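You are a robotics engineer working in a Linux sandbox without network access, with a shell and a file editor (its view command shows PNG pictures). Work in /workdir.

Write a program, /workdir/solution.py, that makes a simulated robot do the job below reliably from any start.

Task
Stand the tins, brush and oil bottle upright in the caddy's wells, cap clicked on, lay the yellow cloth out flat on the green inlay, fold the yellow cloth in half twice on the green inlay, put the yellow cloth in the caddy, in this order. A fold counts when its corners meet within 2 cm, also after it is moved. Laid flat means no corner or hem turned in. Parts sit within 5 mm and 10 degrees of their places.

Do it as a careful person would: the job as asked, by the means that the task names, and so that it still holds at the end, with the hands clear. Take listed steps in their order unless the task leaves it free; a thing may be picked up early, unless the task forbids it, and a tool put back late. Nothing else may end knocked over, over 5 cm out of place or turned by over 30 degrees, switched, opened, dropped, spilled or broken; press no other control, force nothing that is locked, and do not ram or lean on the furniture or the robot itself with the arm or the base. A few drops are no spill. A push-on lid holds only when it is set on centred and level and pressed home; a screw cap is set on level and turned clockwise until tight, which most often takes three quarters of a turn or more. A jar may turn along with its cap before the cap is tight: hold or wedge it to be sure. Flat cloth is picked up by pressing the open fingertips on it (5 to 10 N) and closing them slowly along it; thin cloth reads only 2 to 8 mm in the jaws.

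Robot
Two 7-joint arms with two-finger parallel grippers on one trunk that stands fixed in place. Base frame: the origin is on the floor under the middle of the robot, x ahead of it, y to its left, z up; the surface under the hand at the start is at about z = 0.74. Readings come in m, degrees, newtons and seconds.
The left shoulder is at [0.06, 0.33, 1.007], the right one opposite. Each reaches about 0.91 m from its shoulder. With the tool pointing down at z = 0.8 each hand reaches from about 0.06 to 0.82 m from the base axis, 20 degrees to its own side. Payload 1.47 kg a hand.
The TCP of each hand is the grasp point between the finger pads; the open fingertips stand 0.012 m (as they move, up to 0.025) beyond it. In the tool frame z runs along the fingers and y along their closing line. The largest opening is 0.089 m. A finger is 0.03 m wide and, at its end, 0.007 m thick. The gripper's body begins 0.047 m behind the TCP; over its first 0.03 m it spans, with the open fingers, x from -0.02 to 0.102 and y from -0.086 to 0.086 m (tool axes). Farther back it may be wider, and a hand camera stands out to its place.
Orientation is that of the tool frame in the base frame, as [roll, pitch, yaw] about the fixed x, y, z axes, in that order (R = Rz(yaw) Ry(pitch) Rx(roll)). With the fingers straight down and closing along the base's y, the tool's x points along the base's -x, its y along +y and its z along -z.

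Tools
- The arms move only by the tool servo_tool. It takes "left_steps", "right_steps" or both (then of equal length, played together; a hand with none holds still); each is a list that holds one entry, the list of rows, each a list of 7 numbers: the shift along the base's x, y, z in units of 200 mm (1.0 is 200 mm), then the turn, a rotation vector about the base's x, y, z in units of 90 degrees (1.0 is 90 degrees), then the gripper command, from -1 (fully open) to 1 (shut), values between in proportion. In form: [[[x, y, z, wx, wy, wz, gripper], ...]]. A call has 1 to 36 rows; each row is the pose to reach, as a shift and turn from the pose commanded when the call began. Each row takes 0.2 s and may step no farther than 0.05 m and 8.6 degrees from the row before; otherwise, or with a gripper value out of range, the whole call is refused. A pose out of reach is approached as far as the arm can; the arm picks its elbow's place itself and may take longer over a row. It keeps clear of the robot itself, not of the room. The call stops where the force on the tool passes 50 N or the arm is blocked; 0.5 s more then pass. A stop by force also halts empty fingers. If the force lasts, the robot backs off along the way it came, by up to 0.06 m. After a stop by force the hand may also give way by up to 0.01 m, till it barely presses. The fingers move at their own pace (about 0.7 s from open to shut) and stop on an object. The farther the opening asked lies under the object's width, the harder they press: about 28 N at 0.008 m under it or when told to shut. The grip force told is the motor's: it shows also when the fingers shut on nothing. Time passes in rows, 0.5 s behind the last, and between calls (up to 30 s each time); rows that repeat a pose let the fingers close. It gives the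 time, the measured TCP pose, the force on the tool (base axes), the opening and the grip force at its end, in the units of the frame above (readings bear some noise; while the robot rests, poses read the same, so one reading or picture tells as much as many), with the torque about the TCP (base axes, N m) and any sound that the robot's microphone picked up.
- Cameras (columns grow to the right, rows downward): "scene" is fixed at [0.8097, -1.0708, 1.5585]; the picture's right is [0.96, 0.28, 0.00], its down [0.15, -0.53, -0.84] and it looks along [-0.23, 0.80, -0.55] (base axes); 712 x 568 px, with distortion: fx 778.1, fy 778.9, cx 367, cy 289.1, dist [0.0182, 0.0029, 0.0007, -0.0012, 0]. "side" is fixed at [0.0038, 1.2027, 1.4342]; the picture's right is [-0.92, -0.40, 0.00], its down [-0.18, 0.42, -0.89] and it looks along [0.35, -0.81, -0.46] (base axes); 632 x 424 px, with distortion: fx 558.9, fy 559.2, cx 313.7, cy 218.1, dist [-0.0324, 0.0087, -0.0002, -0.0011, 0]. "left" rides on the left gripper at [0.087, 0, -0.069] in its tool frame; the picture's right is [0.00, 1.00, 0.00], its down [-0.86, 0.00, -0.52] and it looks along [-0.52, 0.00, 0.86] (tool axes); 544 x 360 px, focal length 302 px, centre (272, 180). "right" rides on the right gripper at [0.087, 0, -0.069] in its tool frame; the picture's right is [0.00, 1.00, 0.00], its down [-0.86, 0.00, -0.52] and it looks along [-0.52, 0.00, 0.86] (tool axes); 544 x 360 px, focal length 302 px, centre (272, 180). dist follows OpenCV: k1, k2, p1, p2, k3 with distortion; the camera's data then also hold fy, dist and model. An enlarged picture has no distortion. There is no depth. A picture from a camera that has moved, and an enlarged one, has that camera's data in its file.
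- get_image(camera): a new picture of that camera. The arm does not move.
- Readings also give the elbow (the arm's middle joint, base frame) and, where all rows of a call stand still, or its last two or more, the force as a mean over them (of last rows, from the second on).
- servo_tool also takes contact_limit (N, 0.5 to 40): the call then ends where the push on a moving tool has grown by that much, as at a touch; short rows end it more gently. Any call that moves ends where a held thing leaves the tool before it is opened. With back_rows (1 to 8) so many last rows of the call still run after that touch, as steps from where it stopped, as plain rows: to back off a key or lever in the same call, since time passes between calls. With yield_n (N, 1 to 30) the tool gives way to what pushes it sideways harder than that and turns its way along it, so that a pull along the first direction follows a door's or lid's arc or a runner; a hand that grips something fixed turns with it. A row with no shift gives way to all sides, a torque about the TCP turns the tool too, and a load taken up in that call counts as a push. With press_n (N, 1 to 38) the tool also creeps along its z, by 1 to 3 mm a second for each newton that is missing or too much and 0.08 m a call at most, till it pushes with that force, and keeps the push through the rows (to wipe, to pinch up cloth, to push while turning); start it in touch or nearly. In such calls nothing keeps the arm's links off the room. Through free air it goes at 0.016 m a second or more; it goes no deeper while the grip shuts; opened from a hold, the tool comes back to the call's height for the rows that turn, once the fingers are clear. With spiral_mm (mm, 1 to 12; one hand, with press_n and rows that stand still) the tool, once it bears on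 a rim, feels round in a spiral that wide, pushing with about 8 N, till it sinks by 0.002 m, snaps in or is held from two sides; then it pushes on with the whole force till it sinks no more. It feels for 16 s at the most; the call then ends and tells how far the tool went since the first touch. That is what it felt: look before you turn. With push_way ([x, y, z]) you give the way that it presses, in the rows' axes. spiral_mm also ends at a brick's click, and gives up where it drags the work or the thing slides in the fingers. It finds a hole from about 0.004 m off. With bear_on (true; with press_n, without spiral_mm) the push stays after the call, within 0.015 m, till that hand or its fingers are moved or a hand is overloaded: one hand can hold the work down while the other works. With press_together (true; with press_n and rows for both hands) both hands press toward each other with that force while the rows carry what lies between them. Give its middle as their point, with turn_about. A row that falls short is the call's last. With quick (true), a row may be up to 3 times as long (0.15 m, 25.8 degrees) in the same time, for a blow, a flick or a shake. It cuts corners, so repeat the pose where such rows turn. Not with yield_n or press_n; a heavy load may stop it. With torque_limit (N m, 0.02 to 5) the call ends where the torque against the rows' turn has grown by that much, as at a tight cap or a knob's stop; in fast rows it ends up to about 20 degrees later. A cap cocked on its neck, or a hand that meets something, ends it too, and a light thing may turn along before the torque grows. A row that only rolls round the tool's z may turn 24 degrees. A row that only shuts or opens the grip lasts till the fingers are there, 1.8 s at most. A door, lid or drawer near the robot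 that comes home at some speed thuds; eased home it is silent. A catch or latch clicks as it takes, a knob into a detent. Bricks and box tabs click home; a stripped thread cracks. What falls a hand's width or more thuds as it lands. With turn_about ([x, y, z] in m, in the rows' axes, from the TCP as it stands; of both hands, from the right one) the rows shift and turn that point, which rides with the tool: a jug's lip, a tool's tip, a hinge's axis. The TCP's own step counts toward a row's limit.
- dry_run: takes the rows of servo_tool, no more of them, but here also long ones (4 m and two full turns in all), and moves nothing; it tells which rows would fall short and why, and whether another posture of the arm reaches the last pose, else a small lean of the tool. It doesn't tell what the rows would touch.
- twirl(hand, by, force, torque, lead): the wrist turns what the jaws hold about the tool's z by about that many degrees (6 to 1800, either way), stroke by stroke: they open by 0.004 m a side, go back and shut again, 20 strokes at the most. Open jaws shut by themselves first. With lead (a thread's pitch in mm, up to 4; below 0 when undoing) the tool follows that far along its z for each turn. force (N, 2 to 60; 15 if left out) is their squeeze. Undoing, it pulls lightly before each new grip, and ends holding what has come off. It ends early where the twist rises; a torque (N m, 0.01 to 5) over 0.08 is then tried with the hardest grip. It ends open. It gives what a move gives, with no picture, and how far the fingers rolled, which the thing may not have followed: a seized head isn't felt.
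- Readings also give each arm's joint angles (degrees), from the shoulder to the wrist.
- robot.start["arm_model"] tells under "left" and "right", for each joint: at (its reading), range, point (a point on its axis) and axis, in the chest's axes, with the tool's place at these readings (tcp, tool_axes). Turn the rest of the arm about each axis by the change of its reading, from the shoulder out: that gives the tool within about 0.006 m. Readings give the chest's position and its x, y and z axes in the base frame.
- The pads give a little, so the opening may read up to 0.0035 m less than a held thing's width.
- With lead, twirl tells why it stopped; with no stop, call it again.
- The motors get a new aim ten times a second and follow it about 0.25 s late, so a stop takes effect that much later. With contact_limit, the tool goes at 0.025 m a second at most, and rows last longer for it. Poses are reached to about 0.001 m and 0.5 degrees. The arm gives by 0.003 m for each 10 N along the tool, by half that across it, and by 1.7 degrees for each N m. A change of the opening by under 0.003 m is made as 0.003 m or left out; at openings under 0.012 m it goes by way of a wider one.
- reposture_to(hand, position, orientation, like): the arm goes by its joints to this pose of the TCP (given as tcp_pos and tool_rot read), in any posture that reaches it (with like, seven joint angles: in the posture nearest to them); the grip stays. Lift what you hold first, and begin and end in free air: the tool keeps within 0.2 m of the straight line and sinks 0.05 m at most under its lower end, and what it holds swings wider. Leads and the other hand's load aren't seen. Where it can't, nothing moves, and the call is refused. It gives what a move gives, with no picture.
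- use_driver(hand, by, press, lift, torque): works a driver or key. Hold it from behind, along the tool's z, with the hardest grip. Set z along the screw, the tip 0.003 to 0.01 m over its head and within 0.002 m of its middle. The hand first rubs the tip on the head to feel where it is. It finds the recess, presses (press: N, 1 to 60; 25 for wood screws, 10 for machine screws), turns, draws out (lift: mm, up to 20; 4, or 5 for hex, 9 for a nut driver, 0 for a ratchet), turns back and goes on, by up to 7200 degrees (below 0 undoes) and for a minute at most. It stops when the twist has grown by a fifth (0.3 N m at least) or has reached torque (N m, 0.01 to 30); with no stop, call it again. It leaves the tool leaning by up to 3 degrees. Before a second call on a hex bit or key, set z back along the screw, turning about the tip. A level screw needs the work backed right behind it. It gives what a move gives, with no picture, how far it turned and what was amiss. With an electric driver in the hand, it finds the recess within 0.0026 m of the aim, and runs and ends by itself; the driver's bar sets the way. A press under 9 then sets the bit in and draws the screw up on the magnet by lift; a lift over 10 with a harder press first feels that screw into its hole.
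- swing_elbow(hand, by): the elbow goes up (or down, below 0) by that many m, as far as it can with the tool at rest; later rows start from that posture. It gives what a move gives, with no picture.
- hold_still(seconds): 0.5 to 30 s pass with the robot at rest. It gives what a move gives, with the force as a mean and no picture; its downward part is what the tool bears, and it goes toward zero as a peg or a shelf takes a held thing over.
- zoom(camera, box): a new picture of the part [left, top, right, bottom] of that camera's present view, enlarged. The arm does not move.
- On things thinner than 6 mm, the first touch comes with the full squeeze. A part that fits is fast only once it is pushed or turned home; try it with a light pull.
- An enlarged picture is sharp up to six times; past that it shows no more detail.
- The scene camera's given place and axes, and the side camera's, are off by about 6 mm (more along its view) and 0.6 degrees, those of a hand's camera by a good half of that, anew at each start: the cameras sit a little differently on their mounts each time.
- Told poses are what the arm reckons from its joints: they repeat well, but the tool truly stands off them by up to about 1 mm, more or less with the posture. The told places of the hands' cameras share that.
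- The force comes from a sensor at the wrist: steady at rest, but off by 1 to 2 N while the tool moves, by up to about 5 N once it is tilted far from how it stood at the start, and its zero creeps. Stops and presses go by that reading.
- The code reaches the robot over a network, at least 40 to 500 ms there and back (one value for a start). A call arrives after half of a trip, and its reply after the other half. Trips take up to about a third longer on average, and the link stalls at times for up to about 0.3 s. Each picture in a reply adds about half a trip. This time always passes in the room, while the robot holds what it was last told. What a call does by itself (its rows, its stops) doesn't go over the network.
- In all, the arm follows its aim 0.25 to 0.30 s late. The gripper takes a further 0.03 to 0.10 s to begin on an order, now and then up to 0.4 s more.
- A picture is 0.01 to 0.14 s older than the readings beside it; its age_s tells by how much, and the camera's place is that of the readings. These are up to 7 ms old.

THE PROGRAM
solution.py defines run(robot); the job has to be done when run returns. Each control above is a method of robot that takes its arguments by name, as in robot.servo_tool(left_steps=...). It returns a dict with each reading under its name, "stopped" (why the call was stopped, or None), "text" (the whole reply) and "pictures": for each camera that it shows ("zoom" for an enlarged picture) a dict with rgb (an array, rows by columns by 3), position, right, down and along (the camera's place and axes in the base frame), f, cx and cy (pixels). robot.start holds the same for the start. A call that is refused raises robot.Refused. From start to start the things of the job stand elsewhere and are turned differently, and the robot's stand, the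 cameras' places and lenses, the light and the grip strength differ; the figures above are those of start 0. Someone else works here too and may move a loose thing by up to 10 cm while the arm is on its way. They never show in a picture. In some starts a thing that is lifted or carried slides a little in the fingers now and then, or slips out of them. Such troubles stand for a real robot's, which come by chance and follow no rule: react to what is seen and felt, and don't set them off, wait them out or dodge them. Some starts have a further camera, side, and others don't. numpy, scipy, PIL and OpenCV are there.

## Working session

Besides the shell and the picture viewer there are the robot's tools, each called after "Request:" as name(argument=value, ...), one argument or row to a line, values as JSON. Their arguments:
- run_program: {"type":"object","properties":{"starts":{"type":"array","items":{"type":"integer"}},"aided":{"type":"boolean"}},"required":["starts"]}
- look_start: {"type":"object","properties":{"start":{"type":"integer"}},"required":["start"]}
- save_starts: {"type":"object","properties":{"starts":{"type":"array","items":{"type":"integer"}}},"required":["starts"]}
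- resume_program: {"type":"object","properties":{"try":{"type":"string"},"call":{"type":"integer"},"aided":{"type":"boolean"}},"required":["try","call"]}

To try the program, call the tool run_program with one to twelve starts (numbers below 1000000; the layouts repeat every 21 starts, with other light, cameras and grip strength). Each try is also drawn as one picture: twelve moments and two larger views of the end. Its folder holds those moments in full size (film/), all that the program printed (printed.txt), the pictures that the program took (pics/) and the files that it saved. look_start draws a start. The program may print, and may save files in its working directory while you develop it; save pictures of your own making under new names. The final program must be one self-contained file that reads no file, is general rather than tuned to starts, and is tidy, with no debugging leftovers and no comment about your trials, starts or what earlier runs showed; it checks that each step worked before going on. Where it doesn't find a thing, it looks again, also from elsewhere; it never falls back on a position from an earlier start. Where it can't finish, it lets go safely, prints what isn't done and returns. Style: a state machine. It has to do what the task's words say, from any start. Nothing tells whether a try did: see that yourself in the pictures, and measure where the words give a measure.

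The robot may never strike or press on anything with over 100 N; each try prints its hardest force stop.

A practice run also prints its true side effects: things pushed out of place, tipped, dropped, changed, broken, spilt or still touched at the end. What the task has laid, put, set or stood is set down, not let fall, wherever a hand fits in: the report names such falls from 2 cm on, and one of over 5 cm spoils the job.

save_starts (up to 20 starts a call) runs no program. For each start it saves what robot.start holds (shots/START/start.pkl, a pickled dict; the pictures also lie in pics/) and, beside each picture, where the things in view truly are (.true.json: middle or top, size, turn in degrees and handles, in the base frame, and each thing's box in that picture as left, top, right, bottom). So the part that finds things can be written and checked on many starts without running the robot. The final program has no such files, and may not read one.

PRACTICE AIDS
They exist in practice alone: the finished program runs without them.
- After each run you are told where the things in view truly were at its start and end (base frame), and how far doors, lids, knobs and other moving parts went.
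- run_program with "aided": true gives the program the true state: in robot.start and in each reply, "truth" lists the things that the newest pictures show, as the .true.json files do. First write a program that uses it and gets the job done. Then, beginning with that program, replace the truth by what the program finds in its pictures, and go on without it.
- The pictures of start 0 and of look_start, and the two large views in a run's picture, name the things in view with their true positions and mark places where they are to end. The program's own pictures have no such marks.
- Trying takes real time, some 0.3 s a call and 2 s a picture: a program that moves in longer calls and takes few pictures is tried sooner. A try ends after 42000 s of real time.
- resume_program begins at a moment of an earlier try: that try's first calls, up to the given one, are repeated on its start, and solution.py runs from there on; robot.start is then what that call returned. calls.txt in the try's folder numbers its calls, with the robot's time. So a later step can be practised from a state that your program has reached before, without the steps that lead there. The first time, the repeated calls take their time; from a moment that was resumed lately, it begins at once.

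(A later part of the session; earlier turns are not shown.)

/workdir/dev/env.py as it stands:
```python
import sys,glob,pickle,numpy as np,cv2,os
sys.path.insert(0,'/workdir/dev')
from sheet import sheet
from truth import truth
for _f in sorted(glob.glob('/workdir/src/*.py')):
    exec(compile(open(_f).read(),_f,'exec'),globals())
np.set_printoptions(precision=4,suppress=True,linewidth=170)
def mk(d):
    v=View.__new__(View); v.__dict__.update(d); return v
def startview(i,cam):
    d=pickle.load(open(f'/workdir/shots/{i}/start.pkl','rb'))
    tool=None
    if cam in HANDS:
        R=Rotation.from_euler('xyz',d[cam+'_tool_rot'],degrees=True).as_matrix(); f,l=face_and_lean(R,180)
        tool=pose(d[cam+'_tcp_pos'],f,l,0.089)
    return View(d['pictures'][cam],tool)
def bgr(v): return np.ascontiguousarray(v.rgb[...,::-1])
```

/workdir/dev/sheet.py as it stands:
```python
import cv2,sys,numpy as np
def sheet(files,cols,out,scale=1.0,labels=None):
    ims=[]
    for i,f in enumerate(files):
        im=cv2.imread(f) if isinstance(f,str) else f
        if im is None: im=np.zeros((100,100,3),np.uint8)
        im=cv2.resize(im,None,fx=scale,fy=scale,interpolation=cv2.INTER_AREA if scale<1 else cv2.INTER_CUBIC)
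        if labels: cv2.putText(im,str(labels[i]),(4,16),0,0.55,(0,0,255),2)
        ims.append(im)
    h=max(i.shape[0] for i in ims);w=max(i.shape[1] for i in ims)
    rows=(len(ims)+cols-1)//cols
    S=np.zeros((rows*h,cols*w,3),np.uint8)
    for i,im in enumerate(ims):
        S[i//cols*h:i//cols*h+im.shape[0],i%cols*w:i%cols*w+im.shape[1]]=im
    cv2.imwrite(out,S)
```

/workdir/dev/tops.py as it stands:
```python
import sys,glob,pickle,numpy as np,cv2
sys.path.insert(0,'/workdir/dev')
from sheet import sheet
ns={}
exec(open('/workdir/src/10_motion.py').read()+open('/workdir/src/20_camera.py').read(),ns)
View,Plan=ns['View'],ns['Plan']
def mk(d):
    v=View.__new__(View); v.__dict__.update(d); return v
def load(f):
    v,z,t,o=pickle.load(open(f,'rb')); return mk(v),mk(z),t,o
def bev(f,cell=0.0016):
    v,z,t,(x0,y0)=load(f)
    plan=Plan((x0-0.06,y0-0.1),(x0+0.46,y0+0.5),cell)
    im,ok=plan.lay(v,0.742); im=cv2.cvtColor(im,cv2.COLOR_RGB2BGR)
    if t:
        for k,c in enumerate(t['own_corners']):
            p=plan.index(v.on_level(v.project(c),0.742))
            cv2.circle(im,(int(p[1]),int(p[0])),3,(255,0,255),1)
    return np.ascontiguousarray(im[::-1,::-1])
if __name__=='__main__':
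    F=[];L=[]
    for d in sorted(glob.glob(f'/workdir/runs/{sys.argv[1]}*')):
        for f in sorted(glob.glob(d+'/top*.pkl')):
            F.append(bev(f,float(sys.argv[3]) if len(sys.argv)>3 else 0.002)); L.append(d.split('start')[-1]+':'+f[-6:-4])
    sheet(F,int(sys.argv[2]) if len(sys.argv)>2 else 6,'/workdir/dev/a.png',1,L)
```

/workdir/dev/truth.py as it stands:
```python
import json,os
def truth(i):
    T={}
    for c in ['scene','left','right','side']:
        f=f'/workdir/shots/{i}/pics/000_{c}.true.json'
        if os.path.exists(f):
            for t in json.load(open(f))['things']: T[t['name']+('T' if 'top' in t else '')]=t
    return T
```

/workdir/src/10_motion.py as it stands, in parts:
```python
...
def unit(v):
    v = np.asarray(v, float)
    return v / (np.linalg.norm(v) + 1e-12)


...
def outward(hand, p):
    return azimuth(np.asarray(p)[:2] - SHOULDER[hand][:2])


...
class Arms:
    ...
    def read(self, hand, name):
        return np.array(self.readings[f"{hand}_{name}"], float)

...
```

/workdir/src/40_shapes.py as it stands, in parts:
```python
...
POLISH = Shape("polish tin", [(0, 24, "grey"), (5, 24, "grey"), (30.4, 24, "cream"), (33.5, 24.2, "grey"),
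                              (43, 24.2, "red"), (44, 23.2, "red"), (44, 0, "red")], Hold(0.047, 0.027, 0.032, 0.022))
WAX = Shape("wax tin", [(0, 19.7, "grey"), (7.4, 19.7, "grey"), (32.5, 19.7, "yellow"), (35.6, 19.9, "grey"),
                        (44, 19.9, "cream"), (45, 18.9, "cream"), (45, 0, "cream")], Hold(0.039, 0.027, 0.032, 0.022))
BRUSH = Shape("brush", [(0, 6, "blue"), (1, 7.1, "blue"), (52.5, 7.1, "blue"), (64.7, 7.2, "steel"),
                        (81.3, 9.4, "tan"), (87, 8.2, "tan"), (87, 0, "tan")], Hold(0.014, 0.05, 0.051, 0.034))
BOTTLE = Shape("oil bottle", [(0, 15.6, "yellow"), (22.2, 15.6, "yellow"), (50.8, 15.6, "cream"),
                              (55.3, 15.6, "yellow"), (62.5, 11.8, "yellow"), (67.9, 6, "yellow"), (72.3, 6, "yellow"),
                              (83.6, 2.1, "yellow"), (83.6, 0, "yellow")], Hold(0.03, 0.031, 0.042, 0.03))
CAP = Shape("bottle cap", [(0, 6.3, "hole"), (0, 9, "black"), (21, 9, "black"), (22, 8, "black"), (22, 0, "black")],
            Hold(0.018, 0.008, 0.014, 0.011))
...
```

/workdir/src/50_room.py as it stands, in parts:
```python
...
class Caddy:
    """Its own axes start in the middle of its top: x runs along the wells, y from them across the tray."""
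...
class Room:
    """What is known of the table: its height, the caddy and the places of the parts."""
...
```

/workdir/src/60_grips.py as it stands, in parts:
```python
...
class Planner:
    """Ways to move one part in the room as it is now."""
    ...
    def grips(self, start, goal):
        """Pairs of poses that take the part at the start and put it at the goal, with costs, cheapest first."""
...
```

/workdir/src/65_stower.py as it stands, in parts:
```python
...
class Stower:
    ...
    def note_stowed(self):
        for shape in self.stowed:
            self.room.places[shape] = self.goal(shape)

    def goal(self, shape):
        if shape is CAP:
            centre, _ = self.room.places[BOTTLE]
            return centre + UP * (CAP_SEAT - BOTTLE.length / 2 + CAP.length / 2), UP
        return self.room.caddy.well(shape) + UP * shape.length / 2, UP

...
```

```bash
cd /workdir && grep -n "=====" runs/009_start14/log.txt; awk '/===== bottle cap/{c++} c==2' runs/009_start14/log.txt | cut -c1-420 | head -60
```

```text
25:===== polish tin
56:===== wax tin
89:===== brush
115:===== brush
147:===== oil bottle
178:===== bottle cap
215:===== bottle cap
262:===== bottle cap
306:===== bottle cap
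===== bottle cap
#136 servo_tool t=233.7 real8  n18 R[0.5648, -0.2582, 0.8798][30, 27, 15] F[-0.5, 0.0, 0.1] w0.0888 g0.0
#137 get_image t=None real1 {'camera': 'right'}
#138 zoom t=None real1 {'camera': 'right', 'box': [219, 146, 317, 211]}
   locate bottle cap [ 0.5986 -0.2375  0.7538] [-0.51  0.86  0.  ] 1.0 0.89
      vs truth [ 0.6 -0.5 -0.2] truth [0.598, -0.237, 0.754] 30.0 90
   chamfer 0.08
#139 servo_tool t=238.9 real7  n18 R[0.6091, -0.3227, 0.8749][-64, 0, 22] F[-0.2, -0.5, 0.3] w0.0888 g0.1
#140 servo_tool t=240.2 real2  n3 R[0.6158, -0.3329, 0.8686][-80, -4, 23] F[-0.2, -0.8, 0.2] w0.0888 g0.0
#141 get_image t=None real1 {'camera': 'right'}
#142 zoom t=None real1 {'camera': 'right', 'box': [218, 147, 319, 214]}
   hollow [ 0.51 -0.86 -0.  ] 0.23 0.99
#143 servo_tool t=245.2 real5  n18 R[0.5823, -0.2428, 0.8694][21, 4, 2] F[-0.1, -0.5, -0.1] w0.0888 g0.1
#144 servo_tool t=249.5 real5  n18 R[0.5497, -0.1539, 0.8693][121, 12, -21] F[-0.3, -0.6, 0.2] w0.0888 g0.1
#145 get_image t=None real1 {'camera': 'right'}
#146 zoom t=None real1 {'camera': 'right', 'box': [219, 145, 321, 213]}
   hollow [-0.51  0.86  0.  ] 1.02 0.68
#147 dry_run t=None real2 right hand would fall short: row 9, 10, 11, 12, 13, 14, 15, 16, 17, 18, 19 (row 9: joint 7 at its end (1 is at the shoulder); short by 0.002 m and 51.0 degrees; another posture of the arm reaches the last pose)
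#148 dry_run t=None real1 right hand would fall short: row 9, 10, 11, 12, 13, 14, 15, 16, 17, 18, 19 (row 9: joint 7 at its end (1 is at the shoulder); short by 0.002 m and 50.0 degrees; another posture of the arm reaches the last pose)
#149 dry_run t=None real2 right hand would fall short: row 9, 10, 11, 12, 13, 14, 15, 16, 17, 18, 19 (row 9: joint 7 at its end (1 is at the shoulder); short by 0.002 m and 51.0 degrees; another posture of the arm reaches the last pose)
#150 dry_run t=None real1 right hand would fall short: row 9, 10, 11, 12, 13, 14, 15, 16, 17, 18, 19 (row 9: joint 7 at its end (1 is at the shoulder); short by 0.002 m and 50.0 degrees; another posture of the arm reaches the last pose)
#151 dry_run t=None real2 right hand would fall short: row 8, 9, 10, 11, 12, 13, 14, 15, 16, 17, 18, 19 (row 8: joint 7 at its end (1 is at the shoulder); short by 0.002 m and 52.0 degrees; another posture of the arm reaches the last pose)
#152 dry_run t=None real1 right hand would fall short: row 8, 9, 10, 11, 12, 13, 14, 15, 16, 17, 18 (row 8: joint 7 at its end (1 is at the shoulder); short by 0.002 m and 52.0 degrees; another posture of the arm reaches the last pose)
#153 dry_run t=None real3 right hand would fall short: row 9, 10, 11, 12, 13 (row 9: joint 7 at its end (1 is at the shoulder); short by 0.002 m and 68.0 degrees; another posture of the arm reaches the last pose)
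#154 dry_run t=None real1 right hand would fall short: row 8, 9, 10, 11, 12 (row 8: joint 7 at its end (1 is at the shoulder); short by 0.002 m and 52.0 degrees; another posture of the arm reaches the last pose)
#155 dry_run t=None real1 right hand would fall short: row 9, 10, 11, 12, 13 (row 9: joint 7 at its end (1 is at the shoulder); short by 0.002 m and 51.0 degrees; another posture of the arm reaches the last pose)
#156 dry_run t=None real1 right hand would fall short: row 9, 10, 11, 12, 13 (row 9: joint 7 at its end (1 is at the shoulder); short by 0.002 m and 50.0 degrees; another posture of the arm reaches the last pose)
#157 dry_run t=None real0 every row is in reach
   route bottle cap take [0.599, -0.237, 0.771, 120.478, -0.0, 0.0, 0.04] put [0.595, -0.239, 0.771, 120.0, 0.0, -0.0, 0.03] way z [0.801, 0.801] [-0.5   0.87  0.  ]
#158 servo_tool t=257.8 real2  n7 R[0.5989, -0.2375, 0.802][120, 0, 0] F[-0.1, -0.3, 0.2] w0.0399 g0.0
#159 get_image t=None real1 {'camera': 'right'}
#160 zoom t=None real1 {'camera': 'right', 'box': [179, 150, 360, 269]}
   hover [-0.  -0.7  0. ] 0.0 1.0
#161 servo_tool t=260.7 real2 {'contact_limit': 5} n8 R[0.598, -0.2382, 0.7707][121, 0, 0] F[0.0, -0.3, 0.3] w0.0399 g0.0
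#162 servo_tool t=262.3 real2  n2 R[0.5986, -0.2367, 0.7722][120, 0, 0] F[-0.3, -0.3, 0.4] w0.0176 g25.4
#163 servo_tool t=263.8 real2  n4 R[0.5944, -0.2393, 0.801][120, 0, 0] F[0.0, -0.2, 0.3] w0.0176 g25.0
#164 get_image t=None real1 {'camera': 'right'}
   caddy [-0.9  0.2 -0. ] -0.06 0.88
#165 zoom t=None real1 {'camera': 'right', 'box': [155, 182, 377, 329]}
   held [ 0.3  0.  -0.3] 0.3 0.52
      vs truth [ 0.4 -2.4 -1.4] truth [0.594, -0.238, 0.784] 30.0 90
      vs truth [ 0.3 -2.2 -1.1] truth [0.594, -0.238, 0.784] 30.0 90
#166 servo_tool t=265.4 real1  n1 R[0.5944, -0.2371, 0.801][120, 0, 0] F[-0.1, -0.6, 0.4] w0.0176 g25.0
#167 servo_tool t=267.7 real3 {'contact_limit': 4} n8 R[0.5951, -0.2373, 0.7709][120, 0, 0] F[-0.1, -0.2, 0.4] w0.0176 g25.0
   put short -1.3
#168 servo_tool t=269.0 real2  n2 R[0.595, -0.2372, 0.7708][120, 0, 0] F[-0.2, -0.6, 0.5] w0.0296 g0.1
#169 servo_tool t=270.9 real2  n6 R[0.5948, -0.2378, 0.8736][120, 0, 0] F[-0.4, -0.2, 0.2] w0.0296 g0.0
```

View /workdir/start0/pics/000_scene.png

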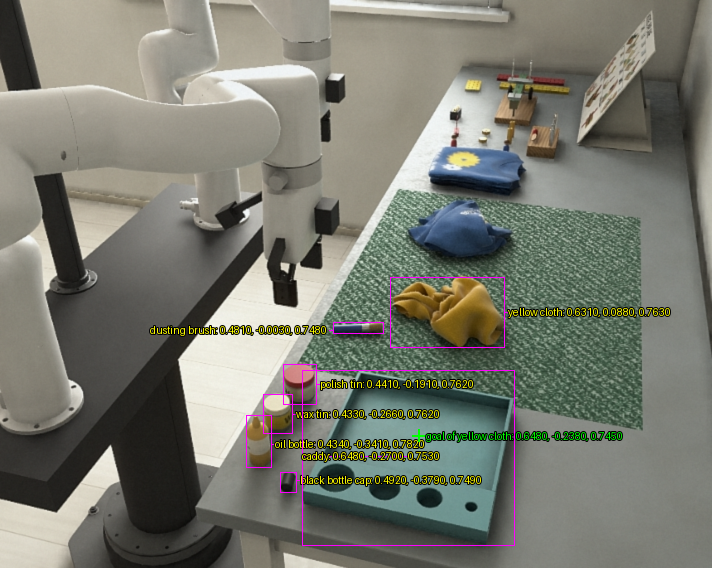

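```bash
cd /workdir && grep -n "CAL" -A3 runs/009_start14/log.txt | cut -c1-300 | head; cat dev/t8.py; python3 - <<'E'
import pickle
d=pickle.load(open('shots/14/start.pkl','rb'))
import pprint; pprint.pprint(d['arm_model']['right'],width=200)
E
grep -n "CHECK" -A1 runs/009_start14/log.txt | cut -c1-200
```

```text
13:CAL [ 0.59812952 -0.27066731  0.76580747] 0.010015533166070779 {'right': array([ 0.00134795, -0.00113412, -0.00445725,  0.00095698, -0.00220356,
14-        0.00206254])} {'right': array([73.5, 72.5, 74. ])}
15-#13 servo_tool t=30.1 real4  n18 R[0.5429, -0.3302, 1.0494][-10, 14, 14] F[-0.2, 0.4, -0.4] w0.0888 g0.1
16-#14 servo_tool t=32.8 real3  n10 R[0.5221, -0.2974, 1.1161][45, 22, 22] F[-0.4, 0.3, -0.2] w0.0888 g0.1
exec(open('/workdir/dev/env.py').read())
import time
log=print
NAMES={'polish tin':POLISH,'wax tin':WAX,'dusting brush':BRUSH,'oil bottle':BOTTLE,'black bottle cap':CAP}
class FA:
    def can_follow(s,*a): return True
for s in range(0,21,int(sys.argv[1])):
    T=truth(s); R=Room(); R.caddy=Caddy(T['caddy']['centre'][:2]+[0.766],0); S=Stower(FA(),None,R)
    for n,sh in NAMES.items():
        if n not in T: continue
        t=T[n]; ax=UP if t['tilt']<10 else sh.lying(t['yaw']+180*(sh is CAP)); R.places[sh]=(R.resting(sh,np.array([t['centre'][:2]]),ax)[0],ax)
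    print('START',s,R.caddy.top)
    for sh in PARTS:
        if sh not in R.places: continue
        for k in range(3):
            t=time.time()
            try: r=S.route(sh)
            except Trouble as e: print('!!!!!!!!',e); break
            R.places[sh]=r.goal
            if time.time()-t>3: print('     time',time.time()-t)
            if not R.caddy.over_tray(r.goal[0]): break
{'at': [113.0, -43.32, -88.98, 100.5, -43.71, 83.04, -148.94],
 'axis': [[0.0, 0.0, 1.0], [-0.9205, -0.3907, 0.0], [0.2681, -0.6315, 0.7275], [-0.3006, 0.6626, 0.686], [0.8511, 0.511, -0.1206], [-0.5148, 0.8573, 0.0], [0.0005, 0.0003, -1.0]],
 'point': [[0.06, -0.33, 0.0], [0.06, -0.33, 0.0], [0.1385, -0.515, 0.2132], [0.1866, -0.4939, 0.2138], [0.5115, -0.3613, 0.2281], [0.5115, -0.3613, 0.2281], [0.5767, -0.3222, 0.1312]],
 'range': [[-175.0, 175.0], [-116.0, 118.0], [-175.0, 175.0], [-3.0, 181.0], [-175.0, 175.0], [-95.0, 178.0], [-175.0, 175.0]],
 'slides': [False, False, False, False, False, False, False],
 'tcp': [0.5767, -0.3221, -0.0186],
 'tool_axes': [[-1.0, 0.0014, -0.0005], [0.0014, 1.0, 0.0003], [0.0005, 0.0003, -1.0]]}
54:   CHECK [ 0.1 -0.2  0. ] [ 0.006 -0.     1.   ] 0.7217391304347827
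55-      vs truth [-0.6 -0.5 -0.2] truth [0.51, -0.368, 0.767] -141.0 0
--
87:   CHECK [0.2 0.2 0. ] [-0.     0.001  1.   ] 0.89
88-      vs truth [-0.3 -0.2  0.3] truth [0.579, -0.368, 0.767] -178.0 0
--
145:   CHECK [ 0.6 -0.4 -0. ] [0.001 0.002 1.   ] 0.8653846153846154
146-      vs truth [ 0.6 -0.6 -0.7] truth [0.696, -0.368, 0.789] -75.0 0
--
176:   CHECK [-0.7 -0.8  0. ] [-0.002 -0.     1.   ] 0.944
177-      vs truth [-0.1 -1.1 -0.4] truth [0.639, -0.368, 0.787] -35.0 0
```

```bash
cd /workdir && cat > dev/t9.py <<'E'
exec(open('/workdir/dev/env.py').read())
log=print
R=Room(); R.caddy=Caddy([0.598,-0.2707,0.766],0)
S=Stower(None,None,R); S.stowed=[POLISH,WAX,BRUSH,BOTTLE]; S.note_stowed()
R.places[CAP]=(np.array([0.5986,-0.2375,0.7538]),unit([-0.51,0.86,0]))
P=Planner(R,CAP); start=R.places[CAP]; goal=S.goal(CAP)
for c,w,t,p in P.grips(start,goal)[:14]:
    print(round(c,2),t.round(3),p.round(3),round(outward('right',t)),round(outward('right',p)))
E
python3 dev/t9.py; sed -n 178,214p runs/009_start14/log.txt | cut -c1-330
```

```text
0.62 [  0.593  -0.228   0.774 -59.331  23.974 -40.426   0.04 ] [   0.635   -0.388    0.836 -105.      11.129   41.535    0.03 ] 11 -6
0.62 [  0.592  -0.226   0.773 -59.331  26.524 -44.727   0.04 ] [   0.635   -0.387    0.839 -105.       9.835   36.705    0.03 ] 11 -6
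0.64 [  0.593  -0.228   0.774 -59.331  23.974 -40.426   0.04 ] [   0.63    -0.386    0.836 -120.      21.5     37.239    0.03 ] 11 -6
0.64 [  0.592  -0.226   0.773 -59.331  26.524 -44.727   0.04 ] [   0.63    -0.385    0.839 -120.      19.      32.909    0.03 ] 11 -6
0.76 [  0.594  -0.23    0.775 -59.331  21.423 -36.125   0.04 ] [   0.635   -0.388    0.834 -105.      12.423   46.364    0.03 ] 11 -6
0.78 [  0.594  -0.23    0.775 -59.331  21.423 -36.125   0.04 ] [   0.63    -0.386    0.834 -120.      24.      41.569    0.03 ] 11 -6
0.9 [  0.593  -0.228   0.774 -59.331  23.974 -40.426   0.04 ] [  0.64   -0.348   0.836  90.     -0.    -43.      0.03 ] 11 -2
0.91 [  0.592  -0.226   0.773 -59.331  26.524 -44.727   0.04 ] [  0.64   -0.349   0.839  90.     -0.    -38.      0.03 ] 11 -2
0.91 [  0.592  -0.226   0.773 -59.331  26.524 -44.727   0.04 ] [  0.64   -0.388   0.839 -90.      0.     38.      0.03 ] 11 -6
0.95 [  0.593  -0.228   0.774 -59.331  23.974 -40.426   0.04 ] [  0.64   -0.388   0.836 -90.      0.     43.      0.03 ] 11 -6
0.97 [  0.593  -0.228   0.774 -59.331  23.974 -40.426   0.04 ] [  0.635  -0.349   0.836 105.     11.129 -41.535   0.03 ] 11 -2
0.98 [  0.592  -0.226   0.773 -59.331  26.524 -44.727   0.04 ] [  0.635  -0.349   0.839 105.      9.835 -36.705   0.03 ] 11 -2
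1.04 [  0.594  -0.23    0.775 -59.331  21.423 -36.125   0.04 ] [  0.64   -0.347   0.834  90.     -0.    -48.      0.03 ] 11 -2
1.11 [  0.594  -0.23    0.775 -59.331  21.423 -36.125   0.04 ] [  0.635  -0.348   0.834 105.     12.423 -46.364   0.03 ] 11 -2
===== bottle cap
#112 servo_tool t=188.5 real5  n20 R[0.3211, -0.0845, 0.8754][-45, 22, -22] F[-0.4, -0.1, -0.4] w0.0888 g0.1
#113 get_image t=None real1 {'camera': 'right'}
#114 zoom t=None real1 {'camera': 'right', 'box': [223, 156, 313, 216]}
   locate bottle cap [ 0.3463 -0.1078  0.7488] [0.96 0.27 0.  ] 1.0 0.71
      vs truth [ 0.3 -0.8 -0.2] truth [0.346, -0.107, 0.749] -164.0 90
   chamfer 0.1
#115 servo_tool t=193.8 real5  n18 R[0.2858, -0.0923, 0.8828][65, 23, -12] F[-0.2, 0.3, 0.1] w0.0888 g0.0
#116 servo_tool t=198.5 real6  n20 R[0.2494, -0.1007, 0.8642][176, 24, -2] F[-0.2, -0.2, 0.1] w0.0888 g0.0
#117 get_image t=None real1 {'camera': 'right'}
#118 zoom t=None real1 {'camera': 'right', 'box': [220, 146, 320, 212]}
   hollow [-0.96 -0.27 -0.  ] 0.16 0.94
#119 servo_tool t=203.6 real6  n19 R[0.3552, -0.1085, 0.8674][78, -2, 0] F[-0.1, -0.3, -0.1] w0.0888 g0.1
#120 servo_tool t=207.9 real6  n18 R[0.4431, -0.1146, 0.8644][-4, -24, 1] F[0.0, -1.1, 0.2] w0.0888 g0.1
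#121 get_image t=None real1 {'camera': 'right'}
#122 zoom t=None real1 {'camera': 'right', 'box': [217, 145, 317, 212]}
   hollow [0.96 0.27 0.  ] 0.95 0.71
#123 dry_run t=None real4 every row is in reach
   route bottle cap take [0.346, -0.108, 0.766, 15.835, 0.0, 0.0, 0.04] put [0.598, -0.238, 0.771, 120.0, 0.0, -0.0, 0.03] way z [0.801, 0.801] [-0.5   0.87  0.  ]
#124 servo_tool t=213.3 real5  n10 R[0.3464, -0.1079, 0.7977][16, 0, 0] F[-0.1, -0.7, 0.1] w0.0403 g0.1
#125 get_image t=None real1 {'camera': 'right'}
#126 zoom t=None real1 {'camera': 'right', 'box': [177, 149, 358, 269]}
   hover [-0.6  0.4  0. ] 0.0 1.0
#127 servo_tool t=216.2 real5 {'contact_limit': 5} n8 R[0.3456, -0.1081, 0.7652][16, 0, 0] F[-0.1, -0.4, 0.3] w0.0403 g0.1
#128 servo_tool t=217.3 real2  n2 R[0.3458, -0.1073, 0.7667][16, 0, 0] F[0.1, -0.6, -0.2] w0.0176 g18.6
#129 servo_tool t=222.2 real9  n21 R[0.5976, -0.2379, 0.8013][120, 0, 0] F[-0.4, -0.4, -0.4] w0.0176 g19.0
#130 get_image t=None real1 {'camera': 'right'}
   caddy [-3.1 -0.2 -0. ] 0.03 0.68
#131 zoom t=None real1 {'camera': 'right', 'box': [158, 178, 381, 325]}
   held [-0.7 -0.  -1.5] 0.1 0.44
      vs truth [ 0.8 -0.5 -1.6] truth [0.597, -0.237, 0.785] 10.0 90
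      vs truth [ 1.1 -1.1 -0.1] truth [0.597, -0.237, 0.785] 10.0 90
#132 servo_tool t=223.8 real2  n1 R[0.5982, -0.2397, 0.8014][120, 0, 0] F[-0.1, -0.5, -0.1] w0.0176 g19.1
#133 servo_tool t=226.2 real4 {'contact_limit': 4} n8 R[0.5975, -0.2385, 0.7705][120, 0, 0] F[0.2, -0.2, 1.0] w0.0176 g18.9
   put short -1.2
#134 servo_tool t=227.5 real2  n2 R[0.5974, -0.2386, 0.7705][120, 0, 0] F[-0.1, -0.6, 0.3] w0.03 g0.1
#135 servo_tool t=229.4 real3  n6 R[0.597, -0.238, 0.8739][120, 0, 0] F[-0.4, -0.5, -0.3] w0.03 g0.0
```

```bash
cd /workdir && python3 dev/tops.py 007 6 0.002 && cat dev/sheet.py dev/truth.py && python3 - <<'E'
import sys; sys.path.insert(0,'dev')
from truth import truth
for s in range(21):
    T=truth(s); c=T['caddy']['centre']; t=T.get('blue t-shirt'); y=T.get('yellow cloth')
    x0,y0=c[0]-0.24,c[1]+0.142
    print(s,round(x0,3),round(y0,3),'shirt',None if not t else [round(t['centre'][0]-x0,3),round(t['centre'][1]-y0,3),t['size']],'cloth',None if not y else [round(y['centre'][0]-x0,3),round(y['centre'][1]-y0,3),y['size']])
E
```

```text
import cv2,sys,numpy as np
def sheet(files,cols,out,scale=1.0,labels=None):
    ims=[]
    for i,f in enumerate(files):
        im=cv2.imread(f) if isinstance(f,str) else f
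        if im is None: im=np.zeros((100,100,3),np.uint8)
        im=cv2.resize(im,None,fx=scale,fy=scale,interpolation=cv2.INTER_AREA if scale<1 else cv2.INTER_CUBIC)
        if labels: cv2.putText(im,str(labels[i]),(4,16),0,0.55,(0,0,255),2)
        ims.append(im)
    h=max(i.shape[0] for i in ims);w=max(i.shape[1] for i in ims)
    rows=(len(ims)+cols-1)//cols
    S=np.zeros((rows*h,cols*w,3),np.uint8)
    for i,im in enumerate(ims):
        S[i//cols*h:i//cols*h+im.shape[0],i%cols*w:i%cols*w+im.shape[1]]=im
    cv2.imwrite(out,S)
import json,os
def truth(i):
    T={}
    for c in ['scene','left','right','side']:
        f=f'/workdir/shots/{i}/pics/000_{c}.true.json'
        if os.path.exists(f):
            for t in json.load(open(f))['things']: T[t['name']+('T' if 'top' in t else '')]=t
    return TTraceback (most recent call last):
  File "<stdin>", line 6, in <module>
KeyError: 'size'
```

View /workdir/dev/a.png

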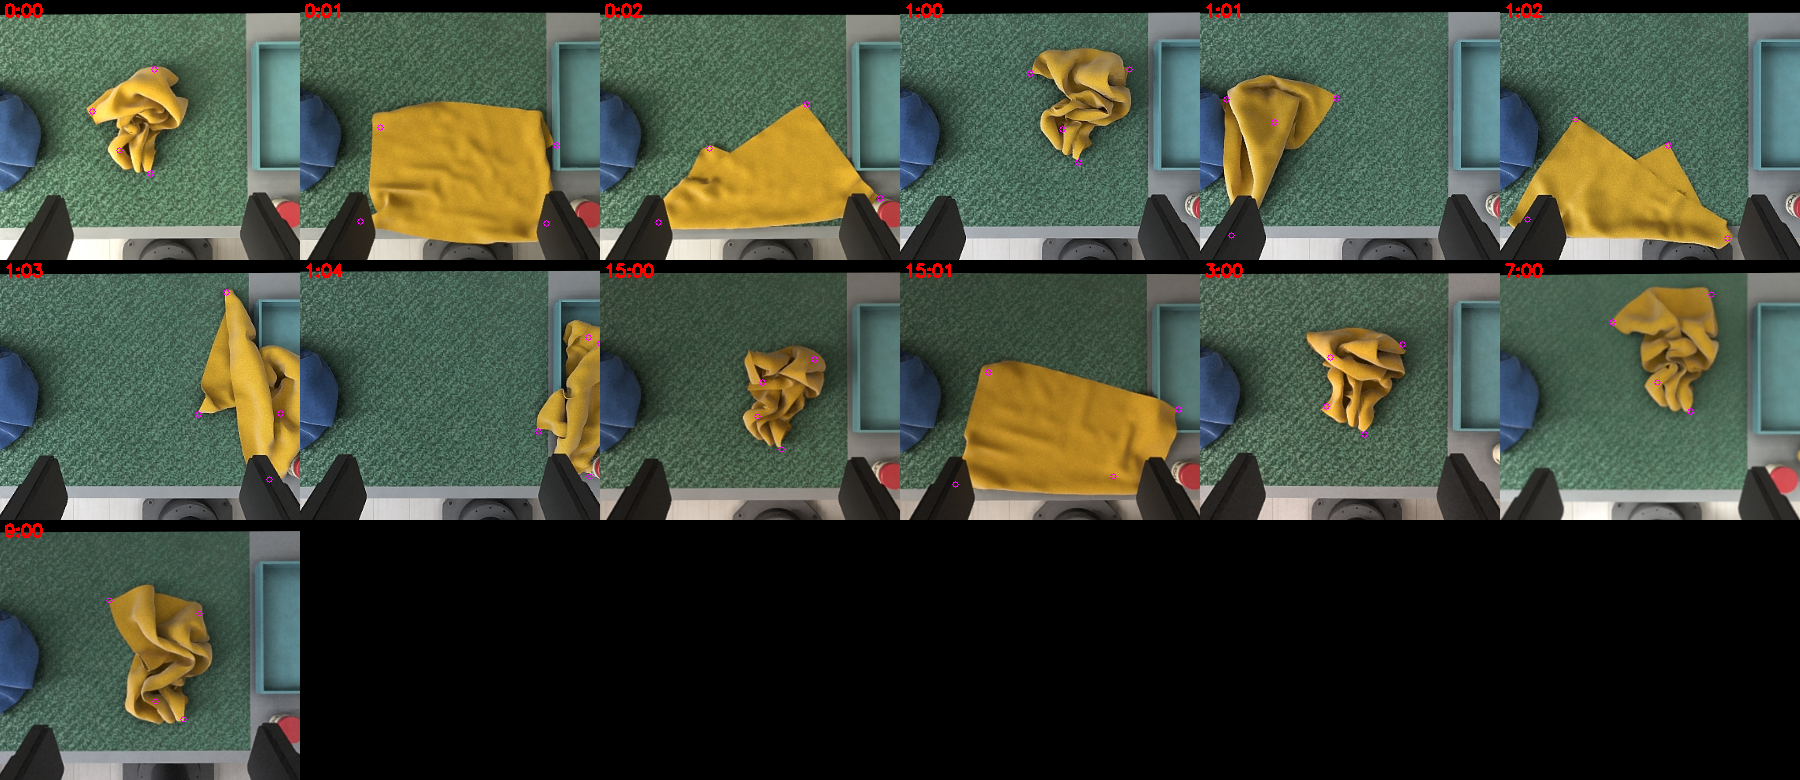

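```bash
cd /workdir && python3 - <<'E'
import sys; sys.path.insert(0,'dev')
from truth import truth
import numpy as np
T=truth(0); print(T['blue t-shirt']); print(T['yellow cloth']); print(T['green inlayT']); print(list(T))
for s in range(21):
    T=truth(s); c=T['caddy']['centre']; t=T.get('blue t-shirt'); y=T.get('yellow cloth')
    x0,y0=c[0]-0.24,c[1]+0.142
    oc=np.array(y['own_corners'])[:,:2]-[x0,y0]
    print(s,round(x0,3),round(y0,3),'shirt',None if not t else [round(t['centre'][0]-x0,3),round(t['centre'][1]-y0,3)],'cloth',np.round(oc,2).tolist())
E
```

```text
Traceback (most recent call last):
  File "<stdin>", line 4, in <module>
KeyError: 'blue t-shirt'
```

```bash
cd /workdir && python3 - <<'E'
import sys; sys.path.insert(0,'dev')
from truth import truth
import numpy as np
T=truth(0);  print(T['yellow cloth']); print(T['green inlayT']); print(list(T))
for s in range(21):
    T=truth(s); c=T['caddy']['centre']; t=T.get('blue t-shirt'); y=T.get('yellow cloth')
    x0,y0=c[0]-0.24,c[1]+0.142
    oc=np.array(y['own_corners'])[:,:2]-[x0,y0]
    print(s,round(x0,3),round(y0,3),'shirt',None if not t else [round(t['centre'][0]-x0,3),round(t['centre'][1]-y0,3)],'cloth',np.round(oc,2).tolist())
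E
```

```text
{'name': 'yellow cloth', 'centre': [0.631, 0.088, 0.763], 'corners': [[0.528, 0.125, 0.748], [0.665, -0.007, 0.746], [0.723, 0.036, 0.741], [0.65, 0.197, 0.749]], 'top_z': 0.809, 'own_corners': [[0.568, 0.133, 0.741], [0.521, 0.071, 0.753], [0.729, 0.063, 0.744], [0.645, 0.188, 0.741]], 'lies_open': 0.21, 'box': [229, 199, 303, 248]}
{'name': 'green inlay', 'top': [0.688, 0.227, 0.74], 'size': [0.71, 0.56], 'yaw': -90.0}
['polish tin', 'wax tin', 'oil bottle', 'dusting brush', 'black bottle cap', 'yellow cloth', 'green inlayT', 'caddyT', 'caddy']
0 0.408 -0.128 shirt None cloth [[0.16, 0.26], [0.11, 0.2], [0.32, 0.19], [0.24, 0.32]]
1 0.408 -0.028 shirt [0.186, 0.51] cloth [[0.2, 0.17], [0.14, 0.14], [0.32, 0.04], [0.31, 0.24]]
2 0.458 -0.128 shirt [0.187, 0.51] cloth [[0.24, 0.17], [0.21, 0.11], [0.41, 0.12], [0.29, 0.27]]
3 0.408 -0.178 shirt None cloth [[0.17, 0.25], [0.11, 0.17], [0.29, 0.09], [0.26, 0.24]]
4 0.408 -0.078 shirt [0.187, 0.51] cloth [[0.21, 0.3], [0.17, 0.21], [0.42, 0.21], [0.28, 0.38]]
5 0.458 -0.178 shirt None cloth [[0.19, 0.25], [0.12, 0.22], [0.3, 0.08], [0.29, 0.24]]
6 0.408 -0.178 shirt None cloth [[0.22, 0.19], [0.16, 0.16], [0.33, 0.04], [0.32, 0.22]]
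7 0.408 -0.178 shirt [0.187, 0.51] cloth [[0.21, 0.19], [0.16, 0.12], [0.39, 0.08], [0.34, 0.28]]
8 0.358 -0.078 shirt None cloth [[0.24, 0.19], [0.19, 0.13], [0.4, 0.09], [0.33, 0.23]]
9 0.308 -0.128 shirt None cloth [[0.1, 0.19], [0.06, 0.14], [0.27, 0.1], [0.3, 0.28]]
10 0.308 -0.178 shirt [0.187, 0.51] cloth [[0.17, 0.24], [0.12, 0.18], [0.3, 0.13], [0.22, 0.26]]
11 0.458 -0.178 shirt None cloth [[0.2, 0.23], [0.15, 0.2], [0.31, 0.07], [0.32, 0.3]]
12 0.358 -0.178 shirt None cloth [[0.22, 0.22], [0.16, 0.19], [0.3, 0.02], [0.34, 0.25]]
13 0.408 -0.078 shirt None cloth [[0.16, 0.23], [0.11, 0.17], [0.29, 0.08], [0.23, 0.21]]
14 0.358 -0.129 shirt [0.187, 0.511] cloth [[0.1, 0.2], [0.09, 0.08], [0.21, 0.1], [0.18, 0.32]]
15 0.458 -0.078 shirt None cloth [[0.15, 0.18], [0.08, 0.14], [0.26, 0.07], [0.21, 0.18]]
16 0.408 -0.128 shirt None cloth [[0.2, 0.17], [0.15, 0.13], [0.38, 0.05], [0.28, 0.21]]
17 0.308 -0.128 shirt [0.187, 0.51] cloth [[0.21, 0.19], [0.17, 0.12], [0.37, 0.05], [0.26, 0.2]]
18 0.408 -0.178 shirt None cloth [[0.23, 0.22], [0.16, 0.2], [0.31, 0.05], [0.37, 0.25]]
19 0.408 -0.028 shirt None cloth [[0.2, 0.17], [0.14, 0.12], [0.34, 0.06], [0.3, 0.23]]
20 0.308 -0.128 shirt [0.187, 0.51] cloth [[0.25, 0.19], [0.2, 0.13], [0.41, 0.06], [0.38, 0.2]]
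```

```bash
cd /workdir && for s in 0 10; do tail -32 runs/009_start$s/log.txt | grep -v "^right_\|^left_\|^chest\|^$" | cut -c1-260 | tail -22; echo; awk '/===== oil bottle/{c++} c>=1' runs/009_start$s/log.txt | grep -E " w0.0(2|3)" | cut -c1-220 | head -9; echo; done
```

```text
#163 get_image t=None real1 {'camera': 'right'}
#164 zoom t=None real1 {'camera': 'right', 'box': [214, 148, 321, 218]}
   CHECK [-0.9  0.5 -0. ] [-0.001  0.001  1.   ] 1.0
      vs truth [-0.3  1.7  1.8] truth [0.691, -0.367, 0.823] 129.0 0
#165 servo_tool t=287.6 real4  n20 R[0.6913, -0.3651, 0.8771][0, 0, 0] F[-0.1, 0.4, 0.6] w0.0 g20.5
#166 servo_tool t=290.0 real3 {'contact_limit': 3} n11 R[0.6916, -0.3662, 0.8585][0, 0, 0] F[-0.2, 0.6, 0.7] w0.0 g22.1 | stopped in row 8 (right hand): the force on the tool changed by as much as was asked; the commanded pose now lies on the row's line, as fa
#167 get_image t=None real1 {'camera': 'right'}
      vs truth [ -0.4   1.2 -36.4] truth [0.692, -0.367, 0.823] 129.0 0
#168 servo_tool t=292.7 real4 {'press_n': 10, 'push_way': [0, 0, -1]} n8 R[0.6926, -0.3664, 0.8583][0, 0, 0] F[-2.0, 0.6, 9.9] w0.0 g22.1
rce: 22.1
right joints allow a turn about the tool's z of: [170.0, -200.0]
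#169 servo_tool t=295.1 real4 {'press_n': 20, 'push_way': [0, 0, -1]} n8 R[0.6938, -0.3658, 0.8578][0, 1, 0] F[-4.5, 0.5, 19.0] w0.0 g22.4
_force: 22.4
right joints allow a turn about the tool's z of: [170.0, -200.0]
#170 servo_tool t=297.5 real4 {'press_n': 36, 'push_way': [0, 0, -1]} n8 R[0.6958, -0.3658, 0.8576][0, 1, 0] F[-10.0, 0.1, 35.3] w0.0 g21.9 | heard: snap
ight_joint angles: [149.8, -44.8, -141.3, 80.3, -29.5, 64.3, 13.2]
right joints allow a turn about the tool's z of: [170.0, -200.0]
heard: snap
#171 servo_tool t=298.8 real2  n2 R[0.6919, -0.3663, 0.8816][0, 0, 0] F[-0.3, 0.5, 0.7] w0.0 g20.5
#172 get_image t=None real1 {'camera': 'right'}
      vs truth [  0.6   2.2 -35.4] truth [0.691, -0.368, 0.822] 129.0 0

#101 servo_tool t=174.8 real2  n2 R[0.4341, -0.3408, 0.7953][0, 0, 0] F[-0.1, 0.4, 1.1] w0.0305 g13.4
#102 servo_tool t=179.4 real7  n19 R[0.6895, -0.3653, 0.8299][0, 0, 0] F[-0.4, 1.1, 0.0] w0.0305 g12.8
#105 servo_tool t=181.2 real2  n1 R[0.6916, -0.3679, 0.8306][0, 0, 0] F[-0.4, 0.9, -0.3] w0.0305 g13.3
#106 servo_tool t=183.6 real3 {'contact_limit': 4} n8 R[0.6915, -0.3671, 0.8002][0, 0, 0] F[-1.2, -0.1, 2.9] w0.0305 g13.3
#129 servo_tool t=227.6 real4  n2 R[0.4919, -0.3796, 0.7662][8, 0, 0] F[-0.3, 0.2, 0.7] w0.022 g28.0
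#130 servo_tool t=231.6 real9  n16 R[0.65, -0.2363, 0.8008][-60, 0, 0] F[-0.3, 0.8, 0.4] w0.022 g27.8
#133 servo_tool t=233.4 real3  n1 R[0.6484, -0.2366, 0.8009][-60, 0, 0] F[-0.2, 0.6, 0.1] w0.022 g27.1
#134 servo_tool t=235.7 real6 {'contact_limit': 4} n8 R[0.6484, -0.2372, 0.7711][-60, 0, 0] F[0.0, 0.1, 2.0] w0.022 g27.9
#135 servo_tool t=237.1 real2  n2 R[0.6485, -0.2373, 0.7701][-60, 0, 0] F[-0.1, 0.5, 0.5] w0.0345 g0.1

#248 get_image t=None real1 {'camera': 'right'}
#249 zoom t=None real1 {'camera': 'right', 'box': [221, 144, 328, 215]}
   CHECK [ 0.6  0.4 -0. ] [-0.001  0.002  1.   ] 1.0
      vs truth [-0.2  2.   1.7] truth [0.592, -0.418, 0.823] 126.0 0
#250 servo_tool t=407.1 real3  n15 R[0.5913, -0.4173, 0.8762][0, 0, 0] F[0.1, -0.3, 0.1] w0.0 g17.8
#251 servo_tool t=409.4 real3 {'contact_limit': 3} n10 R[0.5908, -0.4172, 0.8594][0, 0, 0] F[-0.1, -0.4, 1.0] w0.0 g15.8 | stopped in row 8 (right hand): the force on the tool changed by as much as was asked; the commanded pose now lies on the row's line, as f
#252 get_image t=None real1 {'camera': 'right'}
      vs truth [ -0.8   1.6 -36.4] truth [0.592, -0.418, 0.823] 126.0 0
#253 servo_tool t=412.1 real5 {'press_n': 10, 'push_way': [0, 0, -1]} n8 R[0.5924, -0.4167, 0.8591][0, 0, 0] F[-1.7, -0.4, 10.5] w0.0 g16.0
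_force: 16.0
right joints allow a turn about the tool's z of: [180.0, -200.0]
#254 servo_tool t=414.5 real4 {'press_n': 20, 'push_way': [0, 0, -1]} n8 R[0.5929, -0.4163, 0.8578][0, 0, 0] F[-4.7, -1.1, 19.3] w0.0 g16.0 | heard: snap
ight_joint angles: [-60.3, 35.2, 59.5, 107.6, -36.1, 58.1, 14.9]
right joints allow a turn about the tool's z of: [180.0, -200.0]
heard: snap
#255 servo_tool t=416.9 real4 {'press_n': 36, 'push_way': [0, 0, -1]} n8 R[0.5949, -0.4163, 0.8584][0, 0, 0] F[-10.0, -0.8, 35.6] w0.0 g15.9
orce: 15.9
right joints allow a turn about the tool's z of: [180.0, -200.0]
#256 servo_tool t=418.1 real2  n2 R[0.5907, -0.4172, 0.8876][0, 0, 0] F[0.1, -0.6, 0.3] w0.0 g16.8
#257 get_image t=None real1 {'camera': 'right'}
      vs truth [ -0.8   0.6 -35.4] truth [0.592, -0.417, 0.822] 126.0 0

#105 servo_tool t=179.9 real1  n2 R[0.3041, -0.25, 0.7951][0, 0, 0] F[-0.3, -0.5, 0.3] w0.03 g9.2
#106 servo_tool t=183.1 real4  n19 R[0.5287, -0.3231, 0.83][0, 0, 0] F[-0.3, -0.4, -0.1] w0.0247 g0.0 | stopped in row 14 (right hand): the held thing left the tool; the commanded pose is now the measured one
#121 servo_tool t=210.0 real3  n2 R[0.4645, -0.3051, 0.7997][0, 0, 0] F[-0.3, -0.7, 0.0] w0.03 g9.0
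#122 servo_tool t=212.8 real6  n10 R[0.5909, -0.4146, 0.8304][0, 0, 0] F[-0.1, -0.1, -0.8] w0.03 g9.0
#125 servo_tool t=214.6 real3  n1 R[0.5916, -0.4163, 0.8311][0, 0, 0] F[-0.2, -0.5, -0.4] w0.03 g9.4
#126 servo_tool t=217.1 real6 {'contact_limit': 4} n9 R[0.5917, -0.4164, 0.8001][0, 0, 0] F[0.2, -0.1, 3.5] w0.03 g8.9
#160 servo_tool t=272.8 real2  n2 R[0.4889, -0.2812, 0.7712][-91, 0, 0] F[0.0, -0.4, -0.1] w0.03 g0.1
#161 servo_tool t=274.7 real2  n6 R[0.4887, -0.2808, 0.875][-90, 0, 0] F[0.2, -0.4, -0.1] w0.03 g0.1
#186 servo_tool t=311.8 real2  n2 R[0.4872, -0.2801, 0.771][-1, 0, 0] F[0.0, -0.5, 0.0] w0.0221 g21.7
```

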